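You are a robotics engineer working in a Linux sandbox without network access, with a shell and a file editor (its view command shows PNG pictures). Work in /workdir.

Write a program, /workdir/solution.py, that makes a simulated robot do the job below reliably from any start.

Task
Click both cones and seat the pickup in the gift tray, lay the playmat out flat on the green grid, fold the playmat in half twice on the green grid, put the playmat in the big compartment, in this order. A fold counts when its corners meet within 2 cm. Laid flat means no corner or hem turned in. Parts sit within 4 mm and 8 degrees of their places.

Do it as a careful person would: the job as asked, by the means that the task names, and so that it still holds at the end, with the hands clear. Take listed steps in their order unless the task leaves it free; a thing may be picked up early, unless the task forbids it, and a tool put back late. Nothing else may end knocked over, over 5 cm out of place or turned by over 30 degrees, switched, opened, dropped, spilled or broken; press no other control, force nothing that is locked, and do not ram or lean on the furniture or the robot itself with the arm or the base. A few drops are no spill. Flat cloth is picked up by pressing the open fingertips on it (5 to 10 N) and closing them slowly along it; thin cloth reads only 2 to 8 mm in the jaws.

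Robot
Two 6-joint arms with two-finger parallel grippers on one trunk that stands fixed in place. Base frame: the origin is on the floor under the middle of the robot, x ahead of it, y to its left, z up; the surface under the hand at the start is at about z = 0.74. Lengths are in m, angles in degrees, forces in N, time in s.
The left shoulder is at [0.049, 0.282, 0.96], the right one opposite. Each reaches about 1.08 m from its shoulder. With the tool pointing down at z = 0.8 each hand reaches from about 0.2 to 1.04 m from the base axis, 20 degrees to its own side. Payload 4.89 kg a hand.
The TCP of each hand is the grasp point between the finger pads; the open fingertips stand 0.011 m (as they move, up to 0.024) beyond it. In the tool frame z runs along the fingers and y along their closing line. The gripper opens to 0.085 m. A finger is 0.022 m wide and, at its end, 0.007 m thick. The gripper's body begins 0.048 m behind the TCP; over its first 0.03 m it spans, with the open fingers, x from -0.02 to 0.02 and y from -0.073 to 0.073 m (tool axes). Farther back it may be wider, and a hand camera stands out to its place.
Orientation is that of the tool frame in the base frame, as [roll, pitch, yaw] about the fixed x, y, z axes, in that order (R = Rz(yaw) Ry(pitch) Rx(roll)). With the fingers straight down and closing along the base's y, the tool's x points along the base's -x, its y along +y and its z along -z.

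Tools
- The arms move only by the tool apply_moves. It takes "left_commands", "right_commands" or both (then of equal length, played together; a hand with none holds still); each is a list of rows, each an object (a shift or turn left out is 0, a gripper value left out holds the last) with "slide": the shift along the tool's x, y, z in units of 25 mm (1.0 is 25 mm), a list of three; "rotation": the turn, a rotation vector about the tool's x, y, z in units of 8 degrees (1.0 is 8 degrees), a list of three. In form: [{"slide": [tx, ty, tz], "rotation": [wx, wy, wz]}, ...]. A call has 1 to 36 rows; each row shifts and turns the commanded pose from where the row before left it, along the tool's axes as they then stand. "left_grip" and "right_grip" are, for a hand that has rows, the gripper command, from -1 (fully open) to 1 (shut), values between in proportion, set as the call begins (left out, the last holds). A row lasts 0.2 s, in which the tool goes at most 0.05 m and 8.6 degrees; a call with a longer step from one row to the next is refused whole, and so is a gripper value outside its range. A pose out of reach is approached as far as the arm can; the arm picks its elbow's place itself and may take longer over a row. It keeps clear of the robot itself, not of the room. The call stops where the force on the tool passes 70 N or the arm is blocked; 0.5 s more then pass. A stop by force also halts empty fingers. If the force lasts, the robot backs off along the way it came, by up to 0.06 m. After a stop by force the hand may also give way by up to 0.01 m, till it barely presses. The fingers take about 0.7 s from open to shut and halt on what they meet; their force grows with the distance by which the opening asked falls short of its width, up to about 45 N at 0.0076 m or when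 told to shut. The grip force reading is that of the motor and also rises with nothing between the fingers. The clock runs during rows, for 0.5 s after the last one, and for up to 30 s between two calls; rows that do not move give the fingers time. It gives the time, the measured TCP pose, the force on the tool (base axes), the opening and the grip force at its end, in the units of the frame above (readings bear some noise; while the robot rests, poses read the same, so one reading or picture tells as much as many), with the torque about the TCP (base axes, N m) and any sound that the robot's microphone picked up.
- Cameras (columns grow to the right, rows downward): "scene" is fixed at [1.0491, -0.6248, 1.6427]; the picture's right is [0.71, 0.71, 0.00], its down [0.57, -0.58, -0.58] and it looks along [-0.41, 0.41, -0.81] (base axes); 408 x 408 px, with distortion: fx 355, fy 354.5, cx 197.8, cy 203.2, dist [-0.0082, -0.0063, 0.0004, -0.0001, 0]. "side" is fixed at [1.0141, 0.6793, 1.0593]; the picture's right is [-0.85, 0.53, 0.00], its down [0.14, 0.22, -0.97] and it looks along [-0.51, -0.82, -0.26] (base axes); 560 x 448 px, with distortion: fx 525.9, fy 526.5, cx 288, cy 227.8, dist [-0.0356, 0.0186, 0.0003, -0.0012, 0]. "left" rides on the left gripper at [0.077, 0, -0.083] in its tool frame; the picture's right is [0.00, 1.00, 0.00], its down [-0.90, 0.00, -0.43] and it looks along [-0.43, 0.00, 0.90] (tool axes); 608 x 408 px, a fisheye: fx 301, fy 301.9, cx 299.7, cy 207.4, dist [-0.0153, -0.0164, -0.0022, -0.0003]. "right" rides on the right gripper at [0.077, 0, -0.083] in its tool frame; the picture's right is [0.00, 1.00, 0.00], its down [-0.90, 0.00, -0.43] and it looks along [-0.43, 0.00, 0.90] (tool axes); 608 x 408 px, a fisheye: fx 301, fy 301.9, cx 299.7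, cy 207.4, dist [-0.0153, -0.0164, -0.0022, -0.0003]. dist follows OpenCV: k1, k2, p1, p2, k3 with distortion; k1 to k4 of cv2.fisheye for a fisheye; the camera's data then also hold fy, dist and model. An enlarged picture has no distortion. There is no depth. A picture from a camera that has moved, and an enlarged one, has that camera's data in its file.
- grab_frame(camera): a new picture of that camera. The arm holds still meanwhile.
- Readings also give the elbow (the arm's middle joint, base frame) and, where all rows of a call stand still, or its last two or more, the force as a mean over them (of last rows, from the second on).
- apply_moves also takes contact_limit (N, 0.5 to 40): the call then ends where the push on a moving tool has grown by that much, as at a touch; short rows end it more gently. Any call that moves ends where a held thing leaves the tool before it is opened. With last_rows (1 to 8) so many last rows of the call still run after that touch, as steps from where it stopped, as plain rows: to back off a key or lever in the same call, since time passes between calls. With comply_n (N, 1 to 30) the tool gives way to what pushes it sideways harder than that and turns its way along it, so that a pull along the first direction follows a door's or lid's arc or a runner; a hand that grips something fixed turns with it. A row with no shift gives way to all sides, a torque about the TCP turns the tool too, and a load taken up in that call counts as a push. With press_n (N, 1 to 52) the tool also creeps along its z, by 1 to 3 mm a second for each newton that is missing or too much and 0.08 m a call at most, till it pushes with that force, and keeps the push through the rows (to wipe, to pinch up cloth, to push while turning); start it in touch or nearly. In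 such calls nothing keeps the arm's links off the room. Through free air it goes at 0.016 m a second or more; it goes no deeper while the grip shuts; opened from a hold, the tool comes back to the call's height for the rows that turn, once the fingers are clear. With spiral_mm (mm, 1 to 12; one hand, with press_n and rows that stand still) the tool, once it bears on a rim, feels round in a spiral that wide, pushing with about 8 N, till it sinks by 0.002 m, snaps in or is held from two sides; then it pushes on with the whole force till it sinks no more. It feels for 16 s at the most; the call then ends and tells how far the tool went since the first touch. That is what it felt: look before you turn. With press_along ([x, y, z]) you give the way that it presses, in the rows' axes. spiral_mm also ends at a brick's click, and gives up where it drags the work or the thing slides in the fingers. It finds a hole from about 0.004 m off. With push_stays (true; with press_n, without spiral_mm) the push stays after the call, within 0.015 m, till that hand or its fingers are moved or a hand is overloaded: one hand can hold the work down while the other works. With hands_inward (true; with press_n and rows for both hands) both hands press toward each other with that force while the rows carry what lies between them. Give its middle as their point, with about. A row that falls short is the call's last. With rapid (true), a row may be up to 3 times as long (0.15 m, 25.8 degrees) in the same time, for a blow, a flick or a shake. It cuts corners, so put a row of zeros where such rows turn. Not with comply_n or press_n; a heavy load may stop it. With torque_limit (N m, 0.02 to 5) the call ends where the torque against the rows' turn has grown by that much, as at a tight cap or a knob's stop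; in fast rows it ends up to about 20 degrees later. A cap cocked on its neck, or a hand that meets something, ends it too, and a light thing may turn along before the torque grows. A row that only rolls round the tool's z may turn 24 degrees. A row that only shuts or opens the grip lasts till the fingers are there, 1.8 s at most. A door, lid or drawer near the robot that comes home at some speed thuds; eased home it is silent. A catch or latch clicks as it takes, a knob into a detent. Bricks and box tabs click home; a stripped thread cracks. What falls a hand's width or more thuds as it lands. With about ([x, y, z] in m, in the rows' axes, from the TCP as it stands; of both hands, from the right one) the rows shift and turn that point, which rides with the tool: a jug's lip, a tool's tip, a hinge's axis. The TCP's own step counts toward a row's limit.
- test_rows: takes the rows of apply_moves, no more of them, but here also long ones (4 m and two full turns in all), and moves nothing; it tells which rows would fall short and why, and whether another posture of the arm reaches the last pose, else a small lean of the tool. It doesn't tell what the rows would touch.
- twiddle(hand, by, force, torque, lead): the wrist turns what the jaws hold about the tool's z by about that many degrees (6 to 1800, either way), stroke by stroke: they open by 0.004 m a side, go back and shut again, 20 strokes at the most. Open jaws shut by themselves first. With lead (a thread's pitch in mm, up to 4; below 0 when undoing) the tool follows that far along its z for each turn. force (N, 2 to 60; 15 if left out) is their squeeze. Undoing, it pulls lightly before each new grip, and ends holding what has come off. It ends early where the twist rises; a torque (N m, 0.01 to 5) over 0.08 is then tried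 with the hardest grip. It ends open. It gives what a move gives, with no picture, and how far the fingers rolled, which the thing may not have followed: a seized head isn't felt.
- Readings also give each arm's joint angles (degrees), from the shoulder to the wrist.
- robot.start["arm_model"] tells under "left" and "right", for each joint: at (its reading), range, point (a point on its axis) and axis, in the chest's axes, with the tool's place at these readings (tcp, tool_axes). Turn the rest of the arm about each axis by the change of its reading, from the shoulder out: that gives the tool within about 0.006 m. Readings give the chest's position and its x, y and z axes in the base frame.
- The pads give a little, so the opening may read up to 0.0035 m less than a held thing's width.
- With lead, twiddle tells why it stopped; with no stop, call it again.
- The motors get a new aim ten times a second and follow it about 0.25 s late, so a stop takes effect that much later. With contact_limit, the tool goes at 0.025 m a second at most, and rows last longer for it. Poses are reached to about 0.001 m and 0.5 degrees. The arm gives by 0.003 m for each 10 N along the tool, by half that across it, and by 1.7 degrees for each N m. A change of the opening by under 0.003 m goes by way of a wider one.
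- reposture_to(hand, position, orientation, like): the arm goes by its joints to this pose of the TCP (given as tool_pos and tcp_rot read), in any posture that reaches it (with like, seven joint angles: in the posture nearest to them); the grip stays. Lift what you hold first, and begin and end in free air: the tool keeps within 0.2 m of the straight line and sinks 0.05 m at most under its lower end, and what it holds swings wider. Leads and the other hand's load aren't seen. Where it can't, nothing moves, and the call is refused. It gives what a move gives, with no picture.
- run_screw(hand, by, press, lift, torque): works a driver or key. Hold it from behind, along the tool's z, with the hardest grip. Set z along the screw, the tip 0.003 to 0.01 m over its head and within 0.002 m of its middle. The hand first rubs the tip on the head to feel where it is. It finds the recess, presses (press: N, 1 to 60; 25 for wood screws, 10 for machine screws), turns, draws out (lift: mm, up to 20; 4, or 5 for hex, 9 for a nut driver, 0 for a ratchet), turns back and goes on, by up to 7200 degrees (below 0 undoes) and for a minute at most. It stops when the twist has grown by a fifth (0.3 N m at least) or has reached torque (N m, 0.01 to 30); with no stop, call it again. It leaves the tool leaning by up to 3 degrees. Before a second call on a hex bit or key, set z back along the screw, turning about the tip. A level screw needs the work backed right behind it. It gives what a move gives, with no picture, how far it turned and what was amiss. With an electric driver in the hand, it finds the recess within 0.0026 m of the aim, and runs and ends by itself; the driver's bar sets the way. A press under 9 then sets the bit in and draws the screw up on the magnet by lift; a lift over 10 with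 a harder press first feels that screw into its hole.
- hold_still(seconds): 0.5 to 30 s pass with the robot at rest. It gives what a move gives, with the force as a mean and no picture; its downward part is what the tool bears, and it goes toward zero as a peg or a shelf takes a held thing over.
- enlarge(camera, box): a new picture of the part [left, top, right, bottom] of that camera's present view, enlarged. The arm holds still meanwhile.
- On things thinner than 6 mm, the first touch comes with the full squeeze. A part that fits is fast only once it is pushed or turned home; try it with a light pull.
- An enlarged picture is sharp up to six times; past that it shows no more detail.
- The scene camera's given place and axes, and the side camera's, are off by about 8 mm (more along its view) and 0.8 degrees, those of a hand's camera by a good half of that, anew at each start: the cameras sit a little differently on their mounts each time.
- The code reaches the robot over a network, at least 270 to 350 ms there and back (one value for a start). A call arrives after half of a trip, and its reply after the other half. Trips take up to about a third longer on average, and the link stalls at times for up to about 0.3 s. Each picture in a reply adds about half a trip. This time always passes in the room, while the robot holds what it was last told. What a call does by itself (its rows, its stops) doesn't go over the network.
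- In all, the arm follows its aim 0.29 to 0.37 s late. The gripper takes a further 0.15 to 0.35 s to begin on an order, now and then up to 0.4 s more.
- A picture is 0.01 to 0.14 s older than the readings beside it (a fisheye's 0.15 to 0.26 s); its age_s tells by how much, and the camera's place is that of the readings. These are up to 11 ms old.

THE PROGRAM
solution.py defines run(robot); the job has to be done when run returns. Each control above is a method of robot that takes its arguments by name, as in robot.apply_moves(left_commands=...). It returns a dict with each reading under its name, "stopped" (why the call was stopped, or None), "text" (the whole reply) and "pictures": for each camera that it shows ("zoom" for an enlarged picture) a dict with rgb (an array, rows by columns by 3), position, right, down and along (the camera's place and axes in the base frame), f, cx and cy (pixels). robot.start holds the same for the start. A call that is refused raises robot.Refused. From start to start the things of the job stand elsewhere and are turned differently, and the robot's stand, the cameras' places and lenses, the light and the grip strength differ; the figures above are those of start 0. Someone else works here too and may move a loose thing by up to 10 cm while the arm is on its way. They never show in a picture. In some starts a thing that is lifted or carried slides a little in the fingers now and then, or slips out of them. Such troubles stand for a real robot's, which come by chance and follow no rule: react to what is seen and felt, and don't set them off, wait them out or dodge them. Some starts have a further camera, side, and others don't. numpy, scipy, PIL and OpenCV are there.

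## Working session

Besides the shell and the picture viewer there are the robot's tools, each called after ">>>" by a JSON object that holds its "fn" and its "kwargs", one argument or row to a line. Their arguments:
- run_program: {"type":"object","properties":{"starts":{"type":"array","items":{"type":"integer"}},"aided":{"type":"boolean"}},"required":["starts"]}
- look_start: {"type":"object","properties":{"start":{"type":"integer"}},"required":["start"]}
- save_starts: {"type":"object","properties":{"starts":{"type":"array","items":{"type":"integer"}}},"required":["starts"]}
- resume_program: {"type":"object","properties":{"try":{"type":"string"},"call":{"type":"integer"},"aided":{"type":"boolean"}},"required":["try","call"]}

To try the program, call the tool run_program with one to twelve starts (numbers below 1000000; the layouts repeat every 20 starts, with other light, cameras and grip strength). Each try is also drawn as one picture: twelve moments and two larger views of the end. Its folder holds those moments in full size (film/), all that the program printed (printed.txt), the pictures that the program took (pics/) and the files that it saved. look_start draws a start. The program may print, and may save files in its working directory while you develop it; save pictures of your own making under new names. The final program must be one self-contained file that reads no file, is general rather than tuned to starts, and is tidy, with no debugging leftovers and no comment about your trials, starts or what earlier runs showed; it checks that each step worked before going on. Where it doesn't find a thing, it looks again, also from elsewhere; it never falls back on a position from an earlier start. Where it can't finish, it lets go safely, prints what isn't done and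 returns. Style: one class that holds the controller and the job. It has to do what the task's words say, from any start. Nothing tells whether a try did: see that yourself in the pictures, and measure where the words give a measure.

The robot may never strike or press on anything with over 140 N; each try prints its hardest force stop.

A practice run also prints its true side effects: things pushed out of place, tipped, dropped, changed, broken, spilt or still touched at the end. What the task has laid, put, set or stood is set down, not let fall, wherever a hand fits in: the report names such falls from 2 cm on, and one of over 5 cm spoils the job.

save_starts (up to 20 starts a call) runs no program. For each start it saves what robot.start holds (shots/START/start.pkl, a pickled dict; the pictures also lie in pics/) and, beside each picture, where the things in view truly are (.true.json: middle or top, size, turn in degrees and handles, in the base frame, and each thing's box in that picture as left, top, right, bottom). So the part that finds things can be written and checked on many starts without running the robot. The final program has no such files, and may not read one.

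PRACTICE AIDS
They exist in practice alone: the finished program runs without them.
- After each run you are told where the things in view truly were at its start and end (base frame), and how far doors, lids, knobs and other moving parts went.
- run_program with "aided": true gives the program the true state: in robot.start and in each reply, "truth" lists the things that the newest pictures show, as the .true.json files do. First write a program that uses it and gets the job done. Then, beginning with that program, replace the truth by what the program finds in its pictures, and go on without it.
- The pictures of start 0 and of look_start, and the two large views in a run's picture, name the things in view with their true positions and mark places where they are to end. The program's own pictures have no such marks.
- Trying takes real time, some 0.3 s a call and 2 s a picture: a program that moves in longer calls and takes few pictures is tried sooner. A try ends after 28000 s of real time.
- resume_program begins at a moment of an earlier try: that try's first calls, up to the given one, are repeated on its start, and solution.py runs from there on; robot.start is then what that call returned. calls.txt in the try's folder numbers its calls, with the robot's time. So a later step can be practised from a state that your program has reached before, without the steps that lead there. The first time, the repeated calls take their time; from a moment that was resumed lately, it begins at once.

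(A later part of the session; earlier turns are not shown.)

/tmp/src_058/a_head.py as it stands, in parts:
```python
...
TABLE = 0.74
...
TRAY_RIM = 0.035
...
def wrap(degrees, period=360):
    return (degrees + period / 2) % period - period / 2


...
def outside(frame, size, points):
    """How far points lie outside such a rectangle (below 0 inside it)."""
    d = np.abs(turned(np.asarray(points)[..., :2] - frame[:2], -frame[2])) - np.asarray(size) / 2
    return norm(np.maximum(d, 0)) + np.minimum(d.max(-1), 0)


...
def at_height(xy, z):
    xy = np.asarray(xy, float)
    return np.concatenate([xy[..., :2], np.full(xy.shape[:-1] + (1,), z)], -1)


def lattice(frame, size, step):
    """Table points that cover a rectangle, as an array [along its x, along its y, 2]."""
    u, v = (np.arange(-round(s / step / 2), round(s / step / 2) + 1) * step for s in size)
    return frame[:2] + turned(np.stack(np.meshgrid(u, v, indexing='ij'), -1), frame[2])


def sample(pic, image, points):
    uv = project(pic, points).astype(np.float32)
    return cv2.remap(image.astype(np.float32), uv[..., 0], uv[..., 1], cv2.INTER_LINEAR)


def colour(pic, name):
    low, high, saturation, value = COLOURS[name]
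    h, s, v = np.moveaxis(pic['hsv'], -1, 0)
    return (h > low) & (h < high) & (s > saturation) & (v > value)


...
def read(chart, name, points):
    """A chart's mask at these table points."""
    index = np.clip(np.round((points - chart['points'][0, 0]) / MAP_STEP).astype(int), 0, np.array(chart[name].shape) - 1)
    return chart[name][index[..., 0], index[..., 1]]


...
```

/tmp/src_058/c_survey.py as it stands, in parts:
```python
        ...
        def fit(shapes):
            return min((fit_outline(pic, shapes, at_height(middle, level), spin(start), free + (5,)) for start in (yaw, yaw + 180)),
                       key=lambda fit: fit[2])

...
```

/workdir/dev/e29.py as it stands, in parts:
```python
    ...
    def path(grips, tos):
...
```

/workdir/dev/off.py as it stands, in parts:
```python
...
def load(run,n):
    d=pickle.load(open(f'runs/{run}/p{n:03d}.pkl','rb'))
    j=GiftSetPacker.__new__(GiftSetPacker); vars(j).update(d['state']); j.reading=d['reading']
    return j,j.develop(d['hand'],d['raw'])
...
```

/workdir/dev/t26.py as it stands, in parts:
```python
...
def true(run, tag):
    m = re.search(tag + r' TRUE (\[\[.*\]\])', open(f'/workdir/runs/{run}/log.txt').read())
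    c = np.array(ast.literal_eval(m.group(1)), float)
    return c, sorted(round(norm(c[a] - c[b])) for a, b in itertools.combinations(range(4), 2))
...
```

View /workdir/view/v1.png

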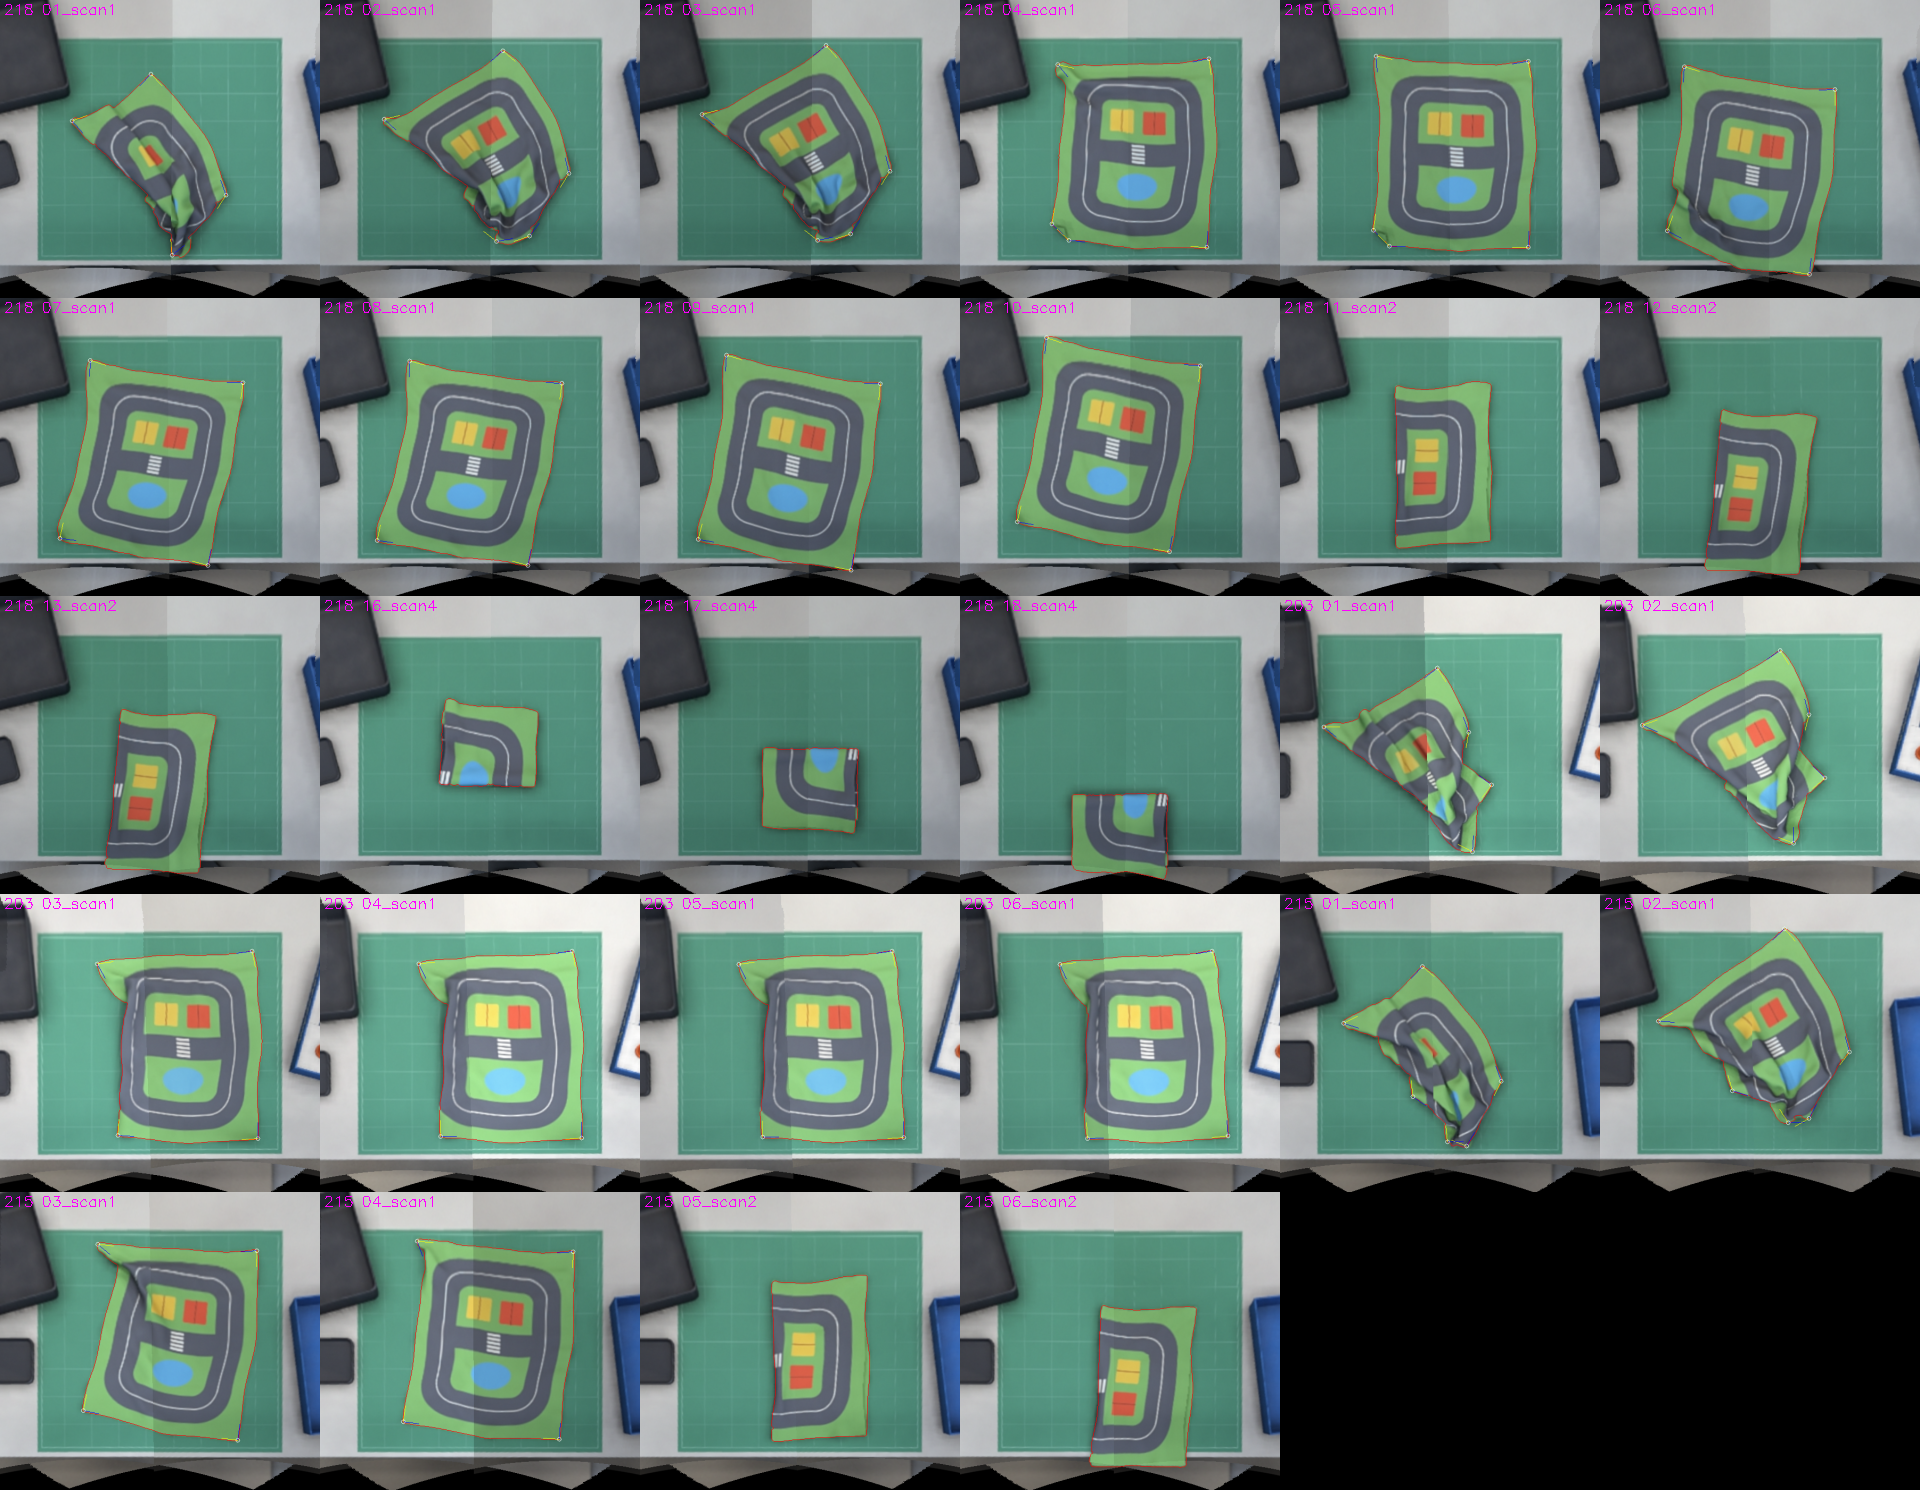

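```bash
cd /workdir && cat dev/off.py && cat src/c_survey.py && python3 - <<'EOF'
import json,glob
for f in sorted(glob.glob('shots/105/*.true.json')+glob.glob('shots/105/pics/*.true.json'))[:1]:
    d=json.load(open(f))
    for t in (d if isinstance(d,list) else d.get('things',d)):
        print(t if isinstance(t,str) else {k:v for k,v in t.items() if k not in('box',)})
EOF
```

```text
import sys,json,pickle,time,glob
sys.path.insert(0,'dev'); from mont import mont
exec(''.join(open(f).read() for f in sorted(glob.glob('src/[a-y]_*.py'))))
np.set_printoptions(suppress=True, linewidth=200)
GiftSetPacker.log=lambda s,*a: print(*a)
GiftSetPacker.say=lambda s,*a: None
def load(run,n):
    d=pickle.load(open(f'runs/{run}/p{n:03d}.pkl','rb'))
    j=GiftSetPacker.__new__(GiftSetPacker); vars(j).update(d['state']); j.reading=d['reading']
    return j,j.develop(d['hand'],d['raw'])
def bgr(p): return (p['rgb'][...,::-1]*255).astype(np.uint8).copy()
def edge(im,m,c): im[m&~shrunk(m,1)]=c
    # ---------------------------------------------------------------- survey

    def find_grid(self, pics):
        """Middle and turn of the green grid, from its colour."""
        points = lattice(np.array([0.7, 0, 0]), (1.0, 1.6), 0.004)
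        green = np.any([sample(pic, colour(pic, 'teal'), at_height(points, TABLE)) > 0.5 for pic in pics], 0)
        found = patches(grown(shrunk(green, 2), 2), 6, 2000)
        if not found:
            return None
        middle, size, yaw = cv2.minAreaRect(points[found[0]].astype(np.float32))
        if abs(wrap(yaw, 180)) > 45:
            size, yaw = size[::-1], yaw + 90
        return np.array([*middle, wrap(yaw, 180)]) if np.abs(size - GRID).max() < 0.04 else None

    def grid_marks(self, pic):
        """Points on the grid's inner lines, as rows of: pixel, the grid axis across the line, the line's offset."""
        step = 0.0005
        points = at_height(lattice(self.grid, GRID, step), TABLE)
        green = shrunk(sample(pic, colour(pic, 'teal'), points) > 0.5, 6)
        light = np.log(sample(pic, pic['rgb'].sum(-1), points) + 0.05)
        marks = []
        for axis, cells in enumerate(GRID_CELLS):
            flip = (lambda a: a.swapaxes(0, axis))
            ridge, usable, where = -ndimage.gaussian_filter(flip(light), (2, 5), order=(2, 0)), flip(green), flip(points)
            for line, j in itertools.product(range(1, cells), range(30, ridge.shape[1] - 30, 24)):
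                first = round((len(ridge) - 1) * line / cells) - 36
                profile = ridge[first:first + 73, j]
                i = int(np.argmax(profile))
                if usable[first:first + 73, j].all() and 0 < i < 72 and profile[i] > 5 * np.median(np.abs(profile)):
                    a, b, c = profile[i - 1:i + 2]
                    p, q = where[first + i, j], where[first + i + 1, j]
                    marks.append([*project(pic, p + (q - p) * (a - c) / (a - 2 * b + c) / 2), axis,
                                  (line / cells - 0.5) * GRID[axis]])
        return np.array(marks).reshape(-1, 4)

    def calibrate(self, pics):
        """Finds both cameras' true mounts and the grid's place, such that all views agree on the grid's lines."""
        marks = [self.grid_marks(pic) for pic in pics]

        def misfit(x):
            errors = [x[:12] / np.tile([0.004] * 3 + [0.008] * 3, 2) * 0.3]
            for pic, m in zip(pics, marks):
                view = self.mounted(pic, x[6 * HANDS.index(pic['hand']):][:6])
                local = turned(on_plane(view, m[:, :2]) - x[12:14], -x[14] * 100)
                errors.append((np.where(m[:, 2] == 0, local[:, 0], local[:, 1]) - m[:, 3]) * 1000)
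            return np.concatenate(errors)

        fit = least_squares(misfit, np.r_[np.zeros(12), self.grid / [1, 1, 100]], loss='soft_l1', f_scale=0.3, x_scale=0.01)
        self.mount = {'left': fit.x[:6], 'right': fit.x[6:12]}
        self.grid = fit.x[12:] * [1, 1, 100]
        self.log('calib', [len(m) for m in marks], np.median(np.abs(fit.fun)).round(3), (fit.x[:12] * 1000).round(1), self.grid.round(4))
        good = [pic['hand'] for pic, m in zip(pics, marks) if len(m) > 40]
        return np.median(np.abs(fit.fun)) < 0.5 and all(good.count(hand) >= 3 for hand in HANDS)

    def sweep(self, stops):
        """Pictures from both hands at each stop (x, the left hand's y, the right hand's y, z, the left hand's yaw)."""
        pics = []
        for x, left, right, z, yaw in stops:
            goals = {'left': pose((x, left), z, yaw), 'right': pose((x, right), z, -yaw)}
            self.travel({hand: self.within_reach(hand, goal) for hand, goal in goals.items()}, settle=1, grips=dict.fromkeys(HANDS, OPEN))
            pics += [self.look(hand) for hand in HANDS]
        return pics

    def survey(self):
        """Finds the grid, calibrates the cameras on it, and finds the gift tray and the parts."""
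        pics = self.set_up_cameras()
        for stop in [(0.52, 0.25, -0.25, TABLE + 0.36, 0), (0.65, 0.2, -0.2, TABLE + 0.36, 0), None]:
            self.grid = self.find_grid(pics)
            if self.grid is not None:
                break
            require(stop, 'the green grid was not found')
            pics += self.sweep([stop])
        x, y = self.grid[:2]
        for stops in ([(x, y + 0.17, y - 0.17, TABLE + 0.22, -75), (x - 0.12, y + 0.28, y - 0.24, TABLE + 0.33, 0),
                       (x + 0.02, y + 0.2, y - 0.2, TABLE + 0.22, 40)],
                      [(x - 0.05, y + 0.36, y + 0.02, TABLE + 0.25, -30), (x - 0.05, y - 0.02, y - 0.36, TABLE + 0.25, -30)]):
            pics += self.sweep(stops)
            calibrated = self.calibrate(pics)
            if calibrated:
                break
        require(calibrated, 'the hand cameras could not be calibrated on the grid')
        return [self.mounted(pic, self.mount[pic['hand']]) for pic in pics]

    def search(self, find):
        """Looks over the table from more and more places till find(pictures) gives something."""
        x, y = self.grid[:2]
        pics = []
        for stop in [(x - 0.08, y + 0.22, y - 0.22, TABLE + 0.33, 0), (x - 0.1, y + 0.45, y - 0.45, TABLE + 0.3, 0),
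                     (x + 0.08, y + 0.2, y - 0.2, TABLE + 0.25, 0), (x, y + 0.3, y - 0.3, TABLE + 0.25, -70)]:
            pics += self.sweep([stop])
            found = find(pics)
            if found is not None:
                return found
        return None

    def spot_tray(self, pics):
        """Middle and turn of the gift tray from its blue outline; its -y end is the one with the white insert."""
        fits = []
        for pic in pics:
            for body in patches(colour(pic, 'blue') & ~pic['hidden'], 1, 1500)[:2]:
                mask = ndimage.binary_propagation(body, np.ones((3, 3)), (body | colour(pic, 'bluish')) & ~shrunk(pic['hidden'], 1))
                middle, size, yaw = cv2.minAreaRect(on_plane(pic, outline(mask), TABLE + 0.02).astype(np.float32))
                if min(size) < 0.18 or max(size) > 0.45:
                    continue
                for start in (yaw, yaw + 90):
                    place, turn, misfit = fit_outline(pic, [(mask, TRAY_BOX)], at_height(middle, TABLE), spin(start), (0, 1, 5), 0.001)
                    frame = np.array([*place[:2], yaw_of(turn)])
                    ends = [sample(pic, mask, at_height(lattice(np.r_[self.in_tray((0, y), frame), frame[2]], (0.2, 0.04), 0.005), INSERT_TOP)).mean()
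                            for y in (INSERT_Y, -INSERT_Y)]
                    if abs(ends[0] - ends[1]) > 0.4:
                        fits.append((misfit, frame + [0, 0, 180 * (ends[0] > ends[1])]))
        misfit, frame = min(fits, key=lambda fit: fit[0], default=(1, None))
        return frame if misfit < 0.005 else None

    def in_tray(self, local, frame=None):
        frame = self.tray if frame is None else frame
        return frame[:2] + turned(local, frame[2])

    def compartment(self):
        return np.r_[self.in_tray((0, COMPARTMENT_Y)), self.tray[2]]

    def fit_insert(self, pic, frame):
        """Refines the tray's frame on the seams and the inner edge of the white insert; None if they don't show."""
        step, inner = 0.00025, INSERT_Y + INSERT_DEPTH / 2
        across = np.arange(-0.006, 0.006, step)
        probes = [((side * POCKET[0] / 2, INSERT_Y + y), 0) for side in (-1, 1) for y in (-0.028, -0.025, -0.022, 0.022, 0.026, 0.03, 0.034)]
        probes += [((x, inner), 1) for x in np.arange(-0.1, 0.101, 0.01)]
        behind = turned(pic['position'][:2] - frame[:2], -frame[2])[1] > inner
        hits = []
        for local, axis in probes:
            level = TABLE + TRAY_FLOOR if axis and behind else INSERT_TOP
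            line = local + across[:, None] * np.eye(2)[axis]
            strip = line[:, None] + np.linspace(-0.001, 0.001, 5)[:, None] * np.eye(2)[1 - axis]
            red = np.log(sample(pic, pic['rgb'][..., 0], at_height(self.in_tray(strip, frame), level)).mean(1) + 0.05)
            signal = ndimage.gaussian_filter1d(red, 2, order=2 - axis, mode='nearest') * (-1 if axis else 1)
            i = int(np.argmax(signal))
            if 3 < i < len(line) - 4 and red[:4].min() > math.log(0.3) and signal[i] > (0.04 if axis else 0.004) and (axis or red[-4:].min() > math.log(0.3)):
                hits.append((self.in_tray(line[i], frame), axis, local[axis]))
        axes = [axis for _, axis, _ in hits]
        if axes.count(0) < 4 or axes.count(1) < 6:
            return None

        def misfit(x):
            return [(turned(point - x[:2], -x[2])[axis] - offset) * 1000 for point, axis, offset in hits]

        fit = least_squares(misfit, frame, loss='cauchy', f_scale=0.3, x_scale=[0.001, 0.001, 0.3])
        agree = np.abs(fit.fun) < 0.6
        self.log('insert', fit.x.round(4), axes.count(0), axes.count(1), agree.mean().round(2))
        return fit.x if all(agree[np.array(axes) == axis].sum() >= 4 for axis in (0, 1)) and agree.mean() > 0.6 else None

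    def toy_blue(self, pic):
        """The pixels that may show the pickup's body: blue ones, and in the blue compartment those unlike its floor."""
        opening = rectangle(self.compartment(), COMPARTMENT - 0.008)
        opening = np.linspace(opening, np.roll(opening, 1, 0), 8).reshape(-1, 2)
        floor = silhouette(pic, at_height(opening, TABLE + TRAY_FLOOR)) & silhouette(pic, at_height(opening, TABLE + TRAY_RIM)) & ~pic['hidden']
        blue = colour(pic, 'blue')
        if (floor & blue).sum() < 1000:
            return blue
        shade = cv2.GaussianBlur(pic['rgb'], (0, 0), 0.7) / np.percentile(pic['rgb'][floor & blue], 60, axis=0)
        odd = floor & ((shade[..., 1] > 1.17) | (shade[..., 2] < 0.45) | (shade[..., 2] > 1.2 * shade[..., 0] + 0.15))
        return odd | (blue & ~ndimage.binary_propagation(floor & blue, mask=blue))

    def toy_yellow(self, pic):
        """The pixels that may show the pickup's roof, which a lamp's glare can make pale."""
        return colour(pic, 'yellow') | cleaned(colour(pic, 'glaring yellow'), 3)

    def part_masks(self, pic, kind, scale):
        """Patches of a picture that may be a cone or the pickup, as lists of masks; scale is in pixels a metre."""
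        if kind == 'cone':
            lime = grown(colour(pic, 'lime') & (pic['hsv'][..., 1] > 0.3), 0.004 * scale)
            masks = patches(colour(pic, 'orange'), 0.012 * scale, 8e-5 * scale ** 2)
            return [[m] for m in masks if (m & lime).sum() < 0.5 * m.sum() and np.median(pic['hsv'][m][:, 0]) > 12]
        blue, yellow = self.toy_blue(pic), self.toy_yellow(pic)
        roofs = patches(shrunk(yellow, 1) & grown(blue, 0.012 * scale), 0.002 * scale, 5e-5 * scale ** 2)
        bodies = [body for body in patches(blue | yellow, 0.004 * scale, 4e-4 * scale ** 2) if (body & blue).any()]
        return [[body, *[grown(roof, 2) & yellow for roof in roofs if (body & roof).any()][:1]] for body in bodies]

    def fit_part(self, pic, kind, masks, level=TABLE, free_height=False):
        """Place, turn and misfit of a cone or the pickup that stands upright at about this level."""
        middle, size, yaw = cv2.minAreaRect(on_plane(pic, outline(masks[0]), level + 0.012).astype(np.float32))
        if max(size) > 0.12:
            return at_height(middle, level), spin(0), 1.0
        free = (0, 1, 2) if free_height else (0, 1)
        if kind == 'cone':
            return fit_outline(pic, [(masks[0], CONE)], at_height(middle, level), spin(0), free)
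        yaw += 90 * (size[0] < size[1])

        def fit(shapes):
            return min((fit_outline(pic, shapes, at_height(middle, level), spin(start), free + (5,)) for start in (yaw, yaw + 180)),
                       key=lambda fit: fit[2])

        whole = fit(list(zip(masks, (PICKUP, ROOF)))) if len(masks) == 2 else (at_height(middle, level), spin(0), 1.0)
        blue = masks[0] & colour(pic, 'blue')
        if whole[2] > 0.0008 and blue.sum() > 100:
            body = fit([(blue, BODY)])
            roof = silhouette(pic, body[0] + body[1].apply(ROOF))
            if body[2] < whole[2] and (roof & (pic['hsv'][..., 2] > 0.6) & ~colour(pic, 'bluish')).sum() > 0.7 * roof.sum():
                return body
        return whole

    def fit_fallen(self, pic, kind, mask, level=TABLE):
        """Place, turn (its top points along x), misfit and model of a cone or the pickup that has fallen over."""
        middle, size, yaw = cv2.minAreaRect(on_plane(pic, outline(mask), level + 0.012).astype(np.float32))
        if not 0.02 < max(size) < 0.12:
            return at_height(middle, level), spin(0), 1.0, None
        yaw += 90 * ((size[0] < size[1]) == (kind == 'cone'))
        return min(((*fit_outline(pic, [(mask, model)], at_height(middle, level), spin(yaw + flip), (0, 1, 5)), model)
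                    for model in FALLEN[kind] for flip in (0, 180)), key=lambda fit: fit[2])

    def spot_parts(self, pics, kind):
        """Where loose cones or pickups stand or lie, best seen first."""
        sightings = []
        for pic in pics:
            scale = pic['focus'][0] / (pic['position'][2] - TABLE) * 0.7
            for masks in self.part_masks(pic, kind, scale):
                place, _, misfit = self.fit_part(pic, kind, masks)
                if misfit > 0.003:
                    place, _, misfit, _ = self.fit_fallen(pic, kind, masks[0])
                    misfit += 0.001
                slant = norm(place[:2] - pic['position'][:2]) / (pic['position'][2] - TABLE)
                packed = any(norm(on_plane(pic, outline(masks[0]), INSERT_TOP + 0.01).mean(0) - self.slot(x)) < 0.025 for x in self.seated)
                if misfit < 0.003 and slant < 1.3 and -0.25 < place[0] - self.grid[0] < 0.4 and not packed:
                    sightings.append((misfit + 0.001 * slant, place[:2]))
        found = []
        for _, place in sorted(sightings, key=lambda s: s[0]):
            if all(norm(place - other) > 0.024 for other in found):
                found.append(place)
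                self.log('spot', kind, place.round(3), round(_, 4))
        return found
{'name': 'gift tray', 'centre': [0.533, -0.251, 0.76], 'size': [0.24, 0.31, 0.041], 'yaw': 43.0, 'tilt': 0, 'foot_top_z': [0.74, 0.781]}
{'name': 'mini pickup', 'centre': [0.515, 0.097, 0.753], 'size': [0.066, 0.032, 0.027], 'yaw': 82.0, 'tilt': 0, 'foot_top_z': [0.74, 0.767]}
{'name': 'traffic cone', 'centre': [0.506, 0.02, 0.76], 'size': [0.025, 0.025, 0.04], 'yaw': 158.0, 'tilt': 0, 'foot_top_z': [0.74, 0.78]}
{'name': 'traffic cone', 'centre': [0.511, 0.424, 0.764], 'size': [0.025, 0.025, 0.04], 'yaw': -141.0, 'tilt': 0, 'foot_top_z': [0.744, 0.784]}
{'name': 'playmat', 'centre': [0.743, 0.285, 0.76], 'corners': [[0.636, 0.266, 0.775], [0.761, 0.167, 0.775], [0.855, 0.299, 0.748], [0.74, 0.403, 0.745]], 'top_z': 0.789, 'own_corners': [[0.74, 0.403, 0.745], [0.651, 0.248, 0.746], [0.747, 0.166, 0.778], [0.846, 0.327, 0.745]], 'lies_open': 0.29}
{'name': 'green grid', 'top': [0.55, 0.01, 0.74], 'size': [0.46, 0.42], 'yaw': 90.0}
{'name': 'big compartment', 'top': [0.507, -0.223, 0.744], 'size': [0.234, 0.227], 'yaw': 43.0}
{'name': 'toy tray', 'centre': [0.496, 0.355, 0.746], 'size': [0.21, 0.085, 0.012], 'yaw': -84.0, 'tilt': 0, 'foot_top_z': [0.74, 0.752]}
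{'name': 'mat tray', 'centre': [0.744, 0.288, 0.757], 'size': [0.19, 0.19, 0.035], 'yaw': -125.0, 'tilt': 0, 'foot_top_z': [0.74, 0.775]}
{'name': 'red plug', 'centre': [0.495, 0.582, 0.746], 'size': [0.013, 0.013, 0.053], 'yaw': 0.0, 'tilt': 90, 'foot_top_z': [0.738, 0.754]}
{'name': 'supply switch', 'centre': [0.691, 0.67, 0.815], 'handles': [[0.691, 0.67, 0.819]], 'moves': 'turns', 'axis': [0.0, -1.0, 0.0], 'pivot': [0.69, 0.67, 0.812], 'now': -12.0, 'shut_open': [-12.0, 12.0]}
{'name': 'green plug', 'centre': [0.545, 0.607, 0.746], 'size': [0.013, 0.013, 0.053], 'yaw': 0.0, 'tilt': 90, 'foot_top_z': [0.738, 0.754]}
{'name': 'yellow plug', 'centre': [0.395, 0.577, 0.746], 'size': [0.013, 0.013, 0.053], 'yaw': 0.0, 'tilt': 90, 'foot_top_z': [0.738, 0.754]}
{'name': 'black plug', 'centre': [0.445, 0.625, 0.746], 'size': [0.013, 0.013, 0.048], 'yaw': 0.0, 'tilt': 90, 'foot_top_z': [0.738, 0.754]}
```

```bash
cd /workdir && grep -n "def hover" -A14 src/d_parts.py; grep -n "def let_go" -A10 src/d_parts.py; grep -n "def renew_tray" -A22 src/d_parts.py; cat dev/final.py; cat dev/e47.py; grep -n "def resumed" -A25 dev/*.py | cut -c1-200 | head -50
```

```text
4:    def hover(self, hand, xy, yaw=0.0, z=TABLE + 0.12, grip=OPEN):
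5-        self.travel({hand: pose(xy, z, yaw)}, settle=2, grips={hand: grip})
6-
7-    def reaches(self, hand, xy):
8-        return self.slack(hand, pose(xy, TABLE + 0.16)) > 0.004
9-
10-    def free_grid(self, pics):
11-        """Points on the grid and how far each is from whatever stands on it, or from its edge."""
12-        step = 0.004
13-        points = lattice(self.grid, GRID + 4 * step, step)
14-        bare = np.any([sample(pic, colour(pic, 'teal'), at_height(points, TABLE)) > 0.5 for pic in pics], 0)
15-        bare = ndimage.binary_closing(bare) & (outside(self.grid, GRID, points) < 0)
16-        return points, ndimage.distance_transform_edt(bare) * step
17-
18-    def free_spot(self):
114:    def let_go(self, hand, opening):
115-        self.rest([hand], grip=opening)
116-        self.go(hand, self.backed(self.aim[hand], 0.07), speed=0.15)
117-
118-    def set_down(self, hand, xy, yaw, opening=0.05):
119-        """Stands whatever the hand holds on the table."""
120-        self.travel({hand: pose(xy, TABLE + 0.062, yaw)}, TABLE + 0.125, settle=1)
121-        self.feel_down(hand, 0.044)
122-        self.let_go(hand, opening)
123-
124-    def grasp(self, hand, kind, place, turn, yaw):
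260:    def renew_tray(self, hand):
261-        """Looks again, from higher up, where the gift tray stands."""
262-        for back in (0.0, 0.1):
263-            self.travel({hand: self.within_reach(hand, pose(self.tray[:2] + (0.04 - back, 0), TABLE + 0.27))}, settle=1)
264-            frame = self.spot_tray([self.look(hand)])
265-            if frame is not None:
266-                self.tray = frame
267-                return
268-
269-    def sunk(self, hand, held):
270-        """How far the held part's foot is below the top of the insert."""
271-        now = self.measured(hand)
272-        return INSERT_TOP - now[2] - attitude(now).apply(held[0])[2]
273-
274-    def click_cone(self, hand, held, x):
275-        """Pushes the held cone onto its peg; tells whether it clicked."""
276-        yaw = float(np.clip(yaw_of(attitude(self.aim[hand]) * held[1]), -20, 20))
277-        for _ in range(3):
278-            held = self.line_up(hand, 'cone', held, x, lambda: yaw, PEG_HEIGHT + 0.003)
279-            if held is None:
280-                return False
281-            self.feel_down(hand, PEG_HEIGHT + 0.007, force=6, speed=0.012)
282-            self.say('touch %.4f' % self.sunk(hand, held), hand)
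"""Builds the tidy solution from src: drops all dev lines."""
import glob, re, sys, py_compile
text = ''.join(open(f).read() for f in sorted(glob.glob('/workdir/src/[a-z]_*.py')))
dev = re.compile(r'\bself\.(log|say|peek|note|mark|ear_shot|jaw_shots)\(')
out = ''.join(l for l in text.splitlines(True) if not dev.search(l))
path = sys.argv[1] if len(sys.argv) > 1 else '/workdir/solution.py'
open(path, 'w').write(out)
py_compile.compile(path, doraise=True)
print(path, len(out.splitlines()), 'lines')
PEEK = False
@logged
def run(robot):
    j = restored(robot, 54, 'flat')
    doubled = j.fold_once()
    quartered = doubled and j.fold_again(doubled)
    j.log('RESULT', bool(doubled), bool(quartered), quartered and j.stow(quartered))
    truth(j, 'end')
dev/mkstate.py:18:def resumed(robot, start):
dev/mkstate.py-19-    j = GiftSetPacker.__new__(GiftSetPacker)
dev/mkstate.py-20-    j.robot, j.reading = robot, robot.start
dev/mkstate.py-21-    vars(j).update(STATES[start])
dev/mkstate.py-22-    j.aim = {h: j.measured(h) for h in HANDS}
dev/mkstate.py-23-    j.loose = {}
dev/mkstate.py-24-    return j
dev/mkstate.py-25-''')
--
dev/states.py:4:def resumed(robot, start):
dev/states.py-5-    j = GiftSetPacker.__new__(GiftSetPacker)
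dev/states.py-6-    j.robot, j.reading = robot, robot.start
dev/states.py-7-    vars(j).update(STATES[start])
dev/states.py-8-    j.aim = {h: j.measured(h) for h in HANDS}
dev/states.py-9-    j.loose = {}
dev/states.py-10-    return j
```

```bash
cd /workdir && cat > dev/a71.py <<'EOF'
exec(open('/workdir/dev/off.py').read())
import os
MAT_TRAY = np.array([0.19, 0.19])
def spot_mat_tray(pic, near):
    step = 0.003
    points, around = (lattice(np.array([*middle, 0]), (size, size), step) for middle, size in ((near[:2], 0.72), ((0, 0), 0.3)))
    saturation, value = pic['hsv'][..., 1], pic['hsv'][..., 2]
    bare = colour(pic, 'teal') | ((saturation < 0.15) & (value > 0.5))
    dark = (value < 0.35) & ~colour(pic, 'teal') & ~colour(pic, 'lime')
    shade = sample(pic, (1.0 * dark - bare) * ~pic['hidden'], at_height(points, TABLE + TRAY_RIM))
    fits = []
    for yaw in near[2] + np.arange(-44, 45, 2):
        edge = outside(np.array([0, 0, yaw]), MAT_TRAY, around)
        model = 1.0 * (np.abs(edge + 0.005) < 0.005) - (np.abs(edge - 0.007) < 0.005)
        score = cv2.filter2D(shade, -1, model / np.abs(model).sum())
        fits.append((score.max(), np.array([*points.reshape(-1, 2)[score.argmax()], yaw])))
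    return max(fits, key=lambda fit: fit[0])
def true_tray(s):
    for f in glob.glob(f'shots/{100 + s % 20}/*.true.json') + glob.glob(f'shots/{100 + s % 20}/pics/*.true.json'):
        d = json.load(open(f))
        for t in (d if isinstance(d, list) else d.get('things', d)):
            if t['name'] == 'mat tray': return np.array([*t['centre'][:2], t['yaw']])
for run in sorted(glob.glob('runs/05[24]_start*')):
    run = os.path.basename(run); s = int(run[-3:])
    log = open(f'runs/{run}/log.txt').read().splitlines()
    t_heap = float(next(l for l in log if ' heap (' in l).split()[0])
    t_tow = float(next(l for l in log if ' towed ' in l).split()[0])
    files = sorted(glob.glob(f'runs/{run}/p*.pkl'))
    times = [pickle.load(open(f, 'rb'))['reading']['clock'] for f in files]
    a = max(k for k, t in enumerate(times) if t <= t_heap + 0.06) + 1
    b = min(k for k, t in enumerate(times) if t > t_tow) + 1
    true = true_tray(s)
    out = []
    for n in (a, b):
        j, pic = load(run, n)
        t0 = time.time()
        score, frame = spot_mat_tray(pic, np.r_[true[:2] + 0.01, wrap(true[2], 90) + 3])
        out.append(f"{pic['hand']} {score:.2f} {((frame[:2] - true[:2]) * 1000).round()} {wrap(frame[2] - true[2], 90):.0f}")
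    print(run, true, out, round(time.time() - t0, 2))
EOF
python3 dev/a71.py
```

```text
Traceback (most recent call last):
  File "/workdir/dev/a71.py", line 37, in <module>
    score, frame = spot_mat_tray(pic, np.r_[true[:2] + 0.01, wrap(true[2], 90) + 3])
                                            ~~~~^^^^
TypeError: 'NoneType' object is not subscriptable
```

```bash
cd /workdir && python3 - <<'EOF'
import json,glob
for s in range(100,120):
    r=[]
    for f in glob.glob(f'shots/{s}/*.true.json')+glob.glob(f'shots/{s}/pics/*.true.json'):
        d=json.load(open(f))
        r+=[(t['name'],t['centre'],t['size'],t['yaw']) for t in (d if isinstance(d,list) else d.get('things',d)) if 'mat tray' in t['name']]
    print(s,r[:1])
EOF
sed -i 's/    true = true_tray(s)/    true = true_tray(s)\n    if true is None: continue/' dev/a71.py; python3 dev/a71.py
```

```text
100 []
101 [('mat tray', [0.842, 0.223, 0.757], [0.19, 0.19, 0.035], -106.0)]
102 [('mat tray', [0.831, 0.218, 0.757], [0.19, 0.19, 0.035], -91.0)]
103 [('mat tray', [0.832, 0.34, 0.757], [0.19, 0.19, 0.035], -85.0)]
104 [('mat tray', [0.779, 0.33, 0.757], [0.19, 0.19, 0.035], -90.0)]
105 [('mat tray', [0.744, 0.288, 0.757], [0.19, 0.19, 0.035], -125.0)]
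106 []
107 [('mat tray', [0.863, 0.145, 0.757], [0.19, 0.19, 0.035], -110.0)]
108 [('mat tray', [0.818, 0.237, 0.757], [0.19, 0.19, 0.035], -83.0)]
109 [('mat tray', [0.779, 0.263, 0.757], [0.19, 0.19, 0.035], -61.0)]
110 [('mat tray', [0.862, 0.279, 0.757], [0.19, 0.19, 0.035], -74.0)]
111 []
112 [('mat tray', [0.706, 0.32, 0.757], [0.19, 0.19, 0.035], -99.0)]
113 [('mat tray', [0.748, 0.148, 0.757], [0.19, 0.19, 0.035], -99.0)]
114 []
115 [('mat tray', [0.794, 0.363, 0.757], [0.19, 0.19, 0.035], -74.0)]
116 [('mat tray', [0.886, 0.288, 0.757], [0.19, 0.19, 0.035], -73.0)]
117 [('mat tray', [0.851, 0.226, 0.757], [0.19, 0.19, 0.035], -75.0)]
118 [('mat tray', [0.717, 0.191, 0.757], [0.19, 0.19, 0.035], -76.0)]
119 []
052_start201 [   0.842    0.223 -106.   ] ['left 0.85 [-2. -2.] 1', 'left 0.58 [-14. -14.] -1'] 0.15
052_start202 [  0.831   0.218 -91.   ] ['left 0.87 [-2.  1.] 1', 'left 0.48 [-329.  -65.] 1'] 0.15
052_start203 [  0.832   0.34  -85.   ] ['left 0.79 [-2. -2.] 1', 'left 0.55 [-14.  -8.] -1'] 0.15
052_start204 [  0.779   0.33  -90.   ] ['left 0.83 [-2.  1.] 1', 'left 0.52 [-17.  -5.] -1'] 0.15
052_start205 [   0.744    0.288 -125.   ] ['left 0.88 [-2.  1.] -1', 'left 0.58 [-11.  -8.] 1'] 0.15
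052_start207 [   0.863    0.145 -110.   ] ['left 0.84 [-2.  1.] -1', 'left 0.50 [ -8. -11.] -1'] 0.15
052_start208 [  0.818   0.237 -83.   ] ['left 0.75 [-2. -2.] 1', 'left 0.45 [-290.   -5.] -7'] 0.15
052_start209 [  0.779   0.263 -61.   ] ['left 0.78 [1. 1.] 1', 'left 0.53 [-20.  -8.] 1'] 0.15
052_start210 [  0.862   0.279 -74.   ] ['left 0.78 [1. 1.] 1', 'left 0.49 [-17.  -2.] 1'] 0.15
054_start212 [  0.706   0.32  -99.   ] ['left 0.85 [-2.  1.] -1', 'left 0.53 [-137.   13.] 3'] 0.15
054_start213 [  0.748   0.148 -99.   ] ['left 0.83 [-2.  1.] 1', 'left 0.61 [-11.  -5.] 1'] 0.15
054_start215 [  0.794   0.363 -74.   ] ['left 0.85 [-2.  1.] -1', 'left 0.58 [-17.  -2.] 1'] 0.15
054_start216 [  0.886   0.288 -73.   ] ['left 0.82 [-2.  1.] 1', 'left 0.46 [-20.  -5.] 1'] 0.15
054_start217 [  0.851   0.226 -75.   ] ['left 0.77 [-2.  1.] -1', 'left 0.60 [-14.  -2.] 1'] 0.15
054_start218 [  0.717   0.191 -76.   ] ['left 0.85 [-2.  1.] -1', 'left 0.53 [-17.  -5.] 1'] 0.15
054_start221 [   0.842    0.223 -106.   ] ['left 0.76 [-2. -2.] 1', 'left 0.65 [-8. -5.] 1'] 0.15
054_start222 [  0.831   0.218 -91.   ] ['left 0.89 [-2.  1.] 1', 'left 0.51 [-329.  -62.] 1'] 0.15
054_start223 [  0.832   0.34  -85.   ] ['left 0.79 [-2. -2.] 1', 'left 0.65 [-11.  -8.] 1'] 0.15
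```

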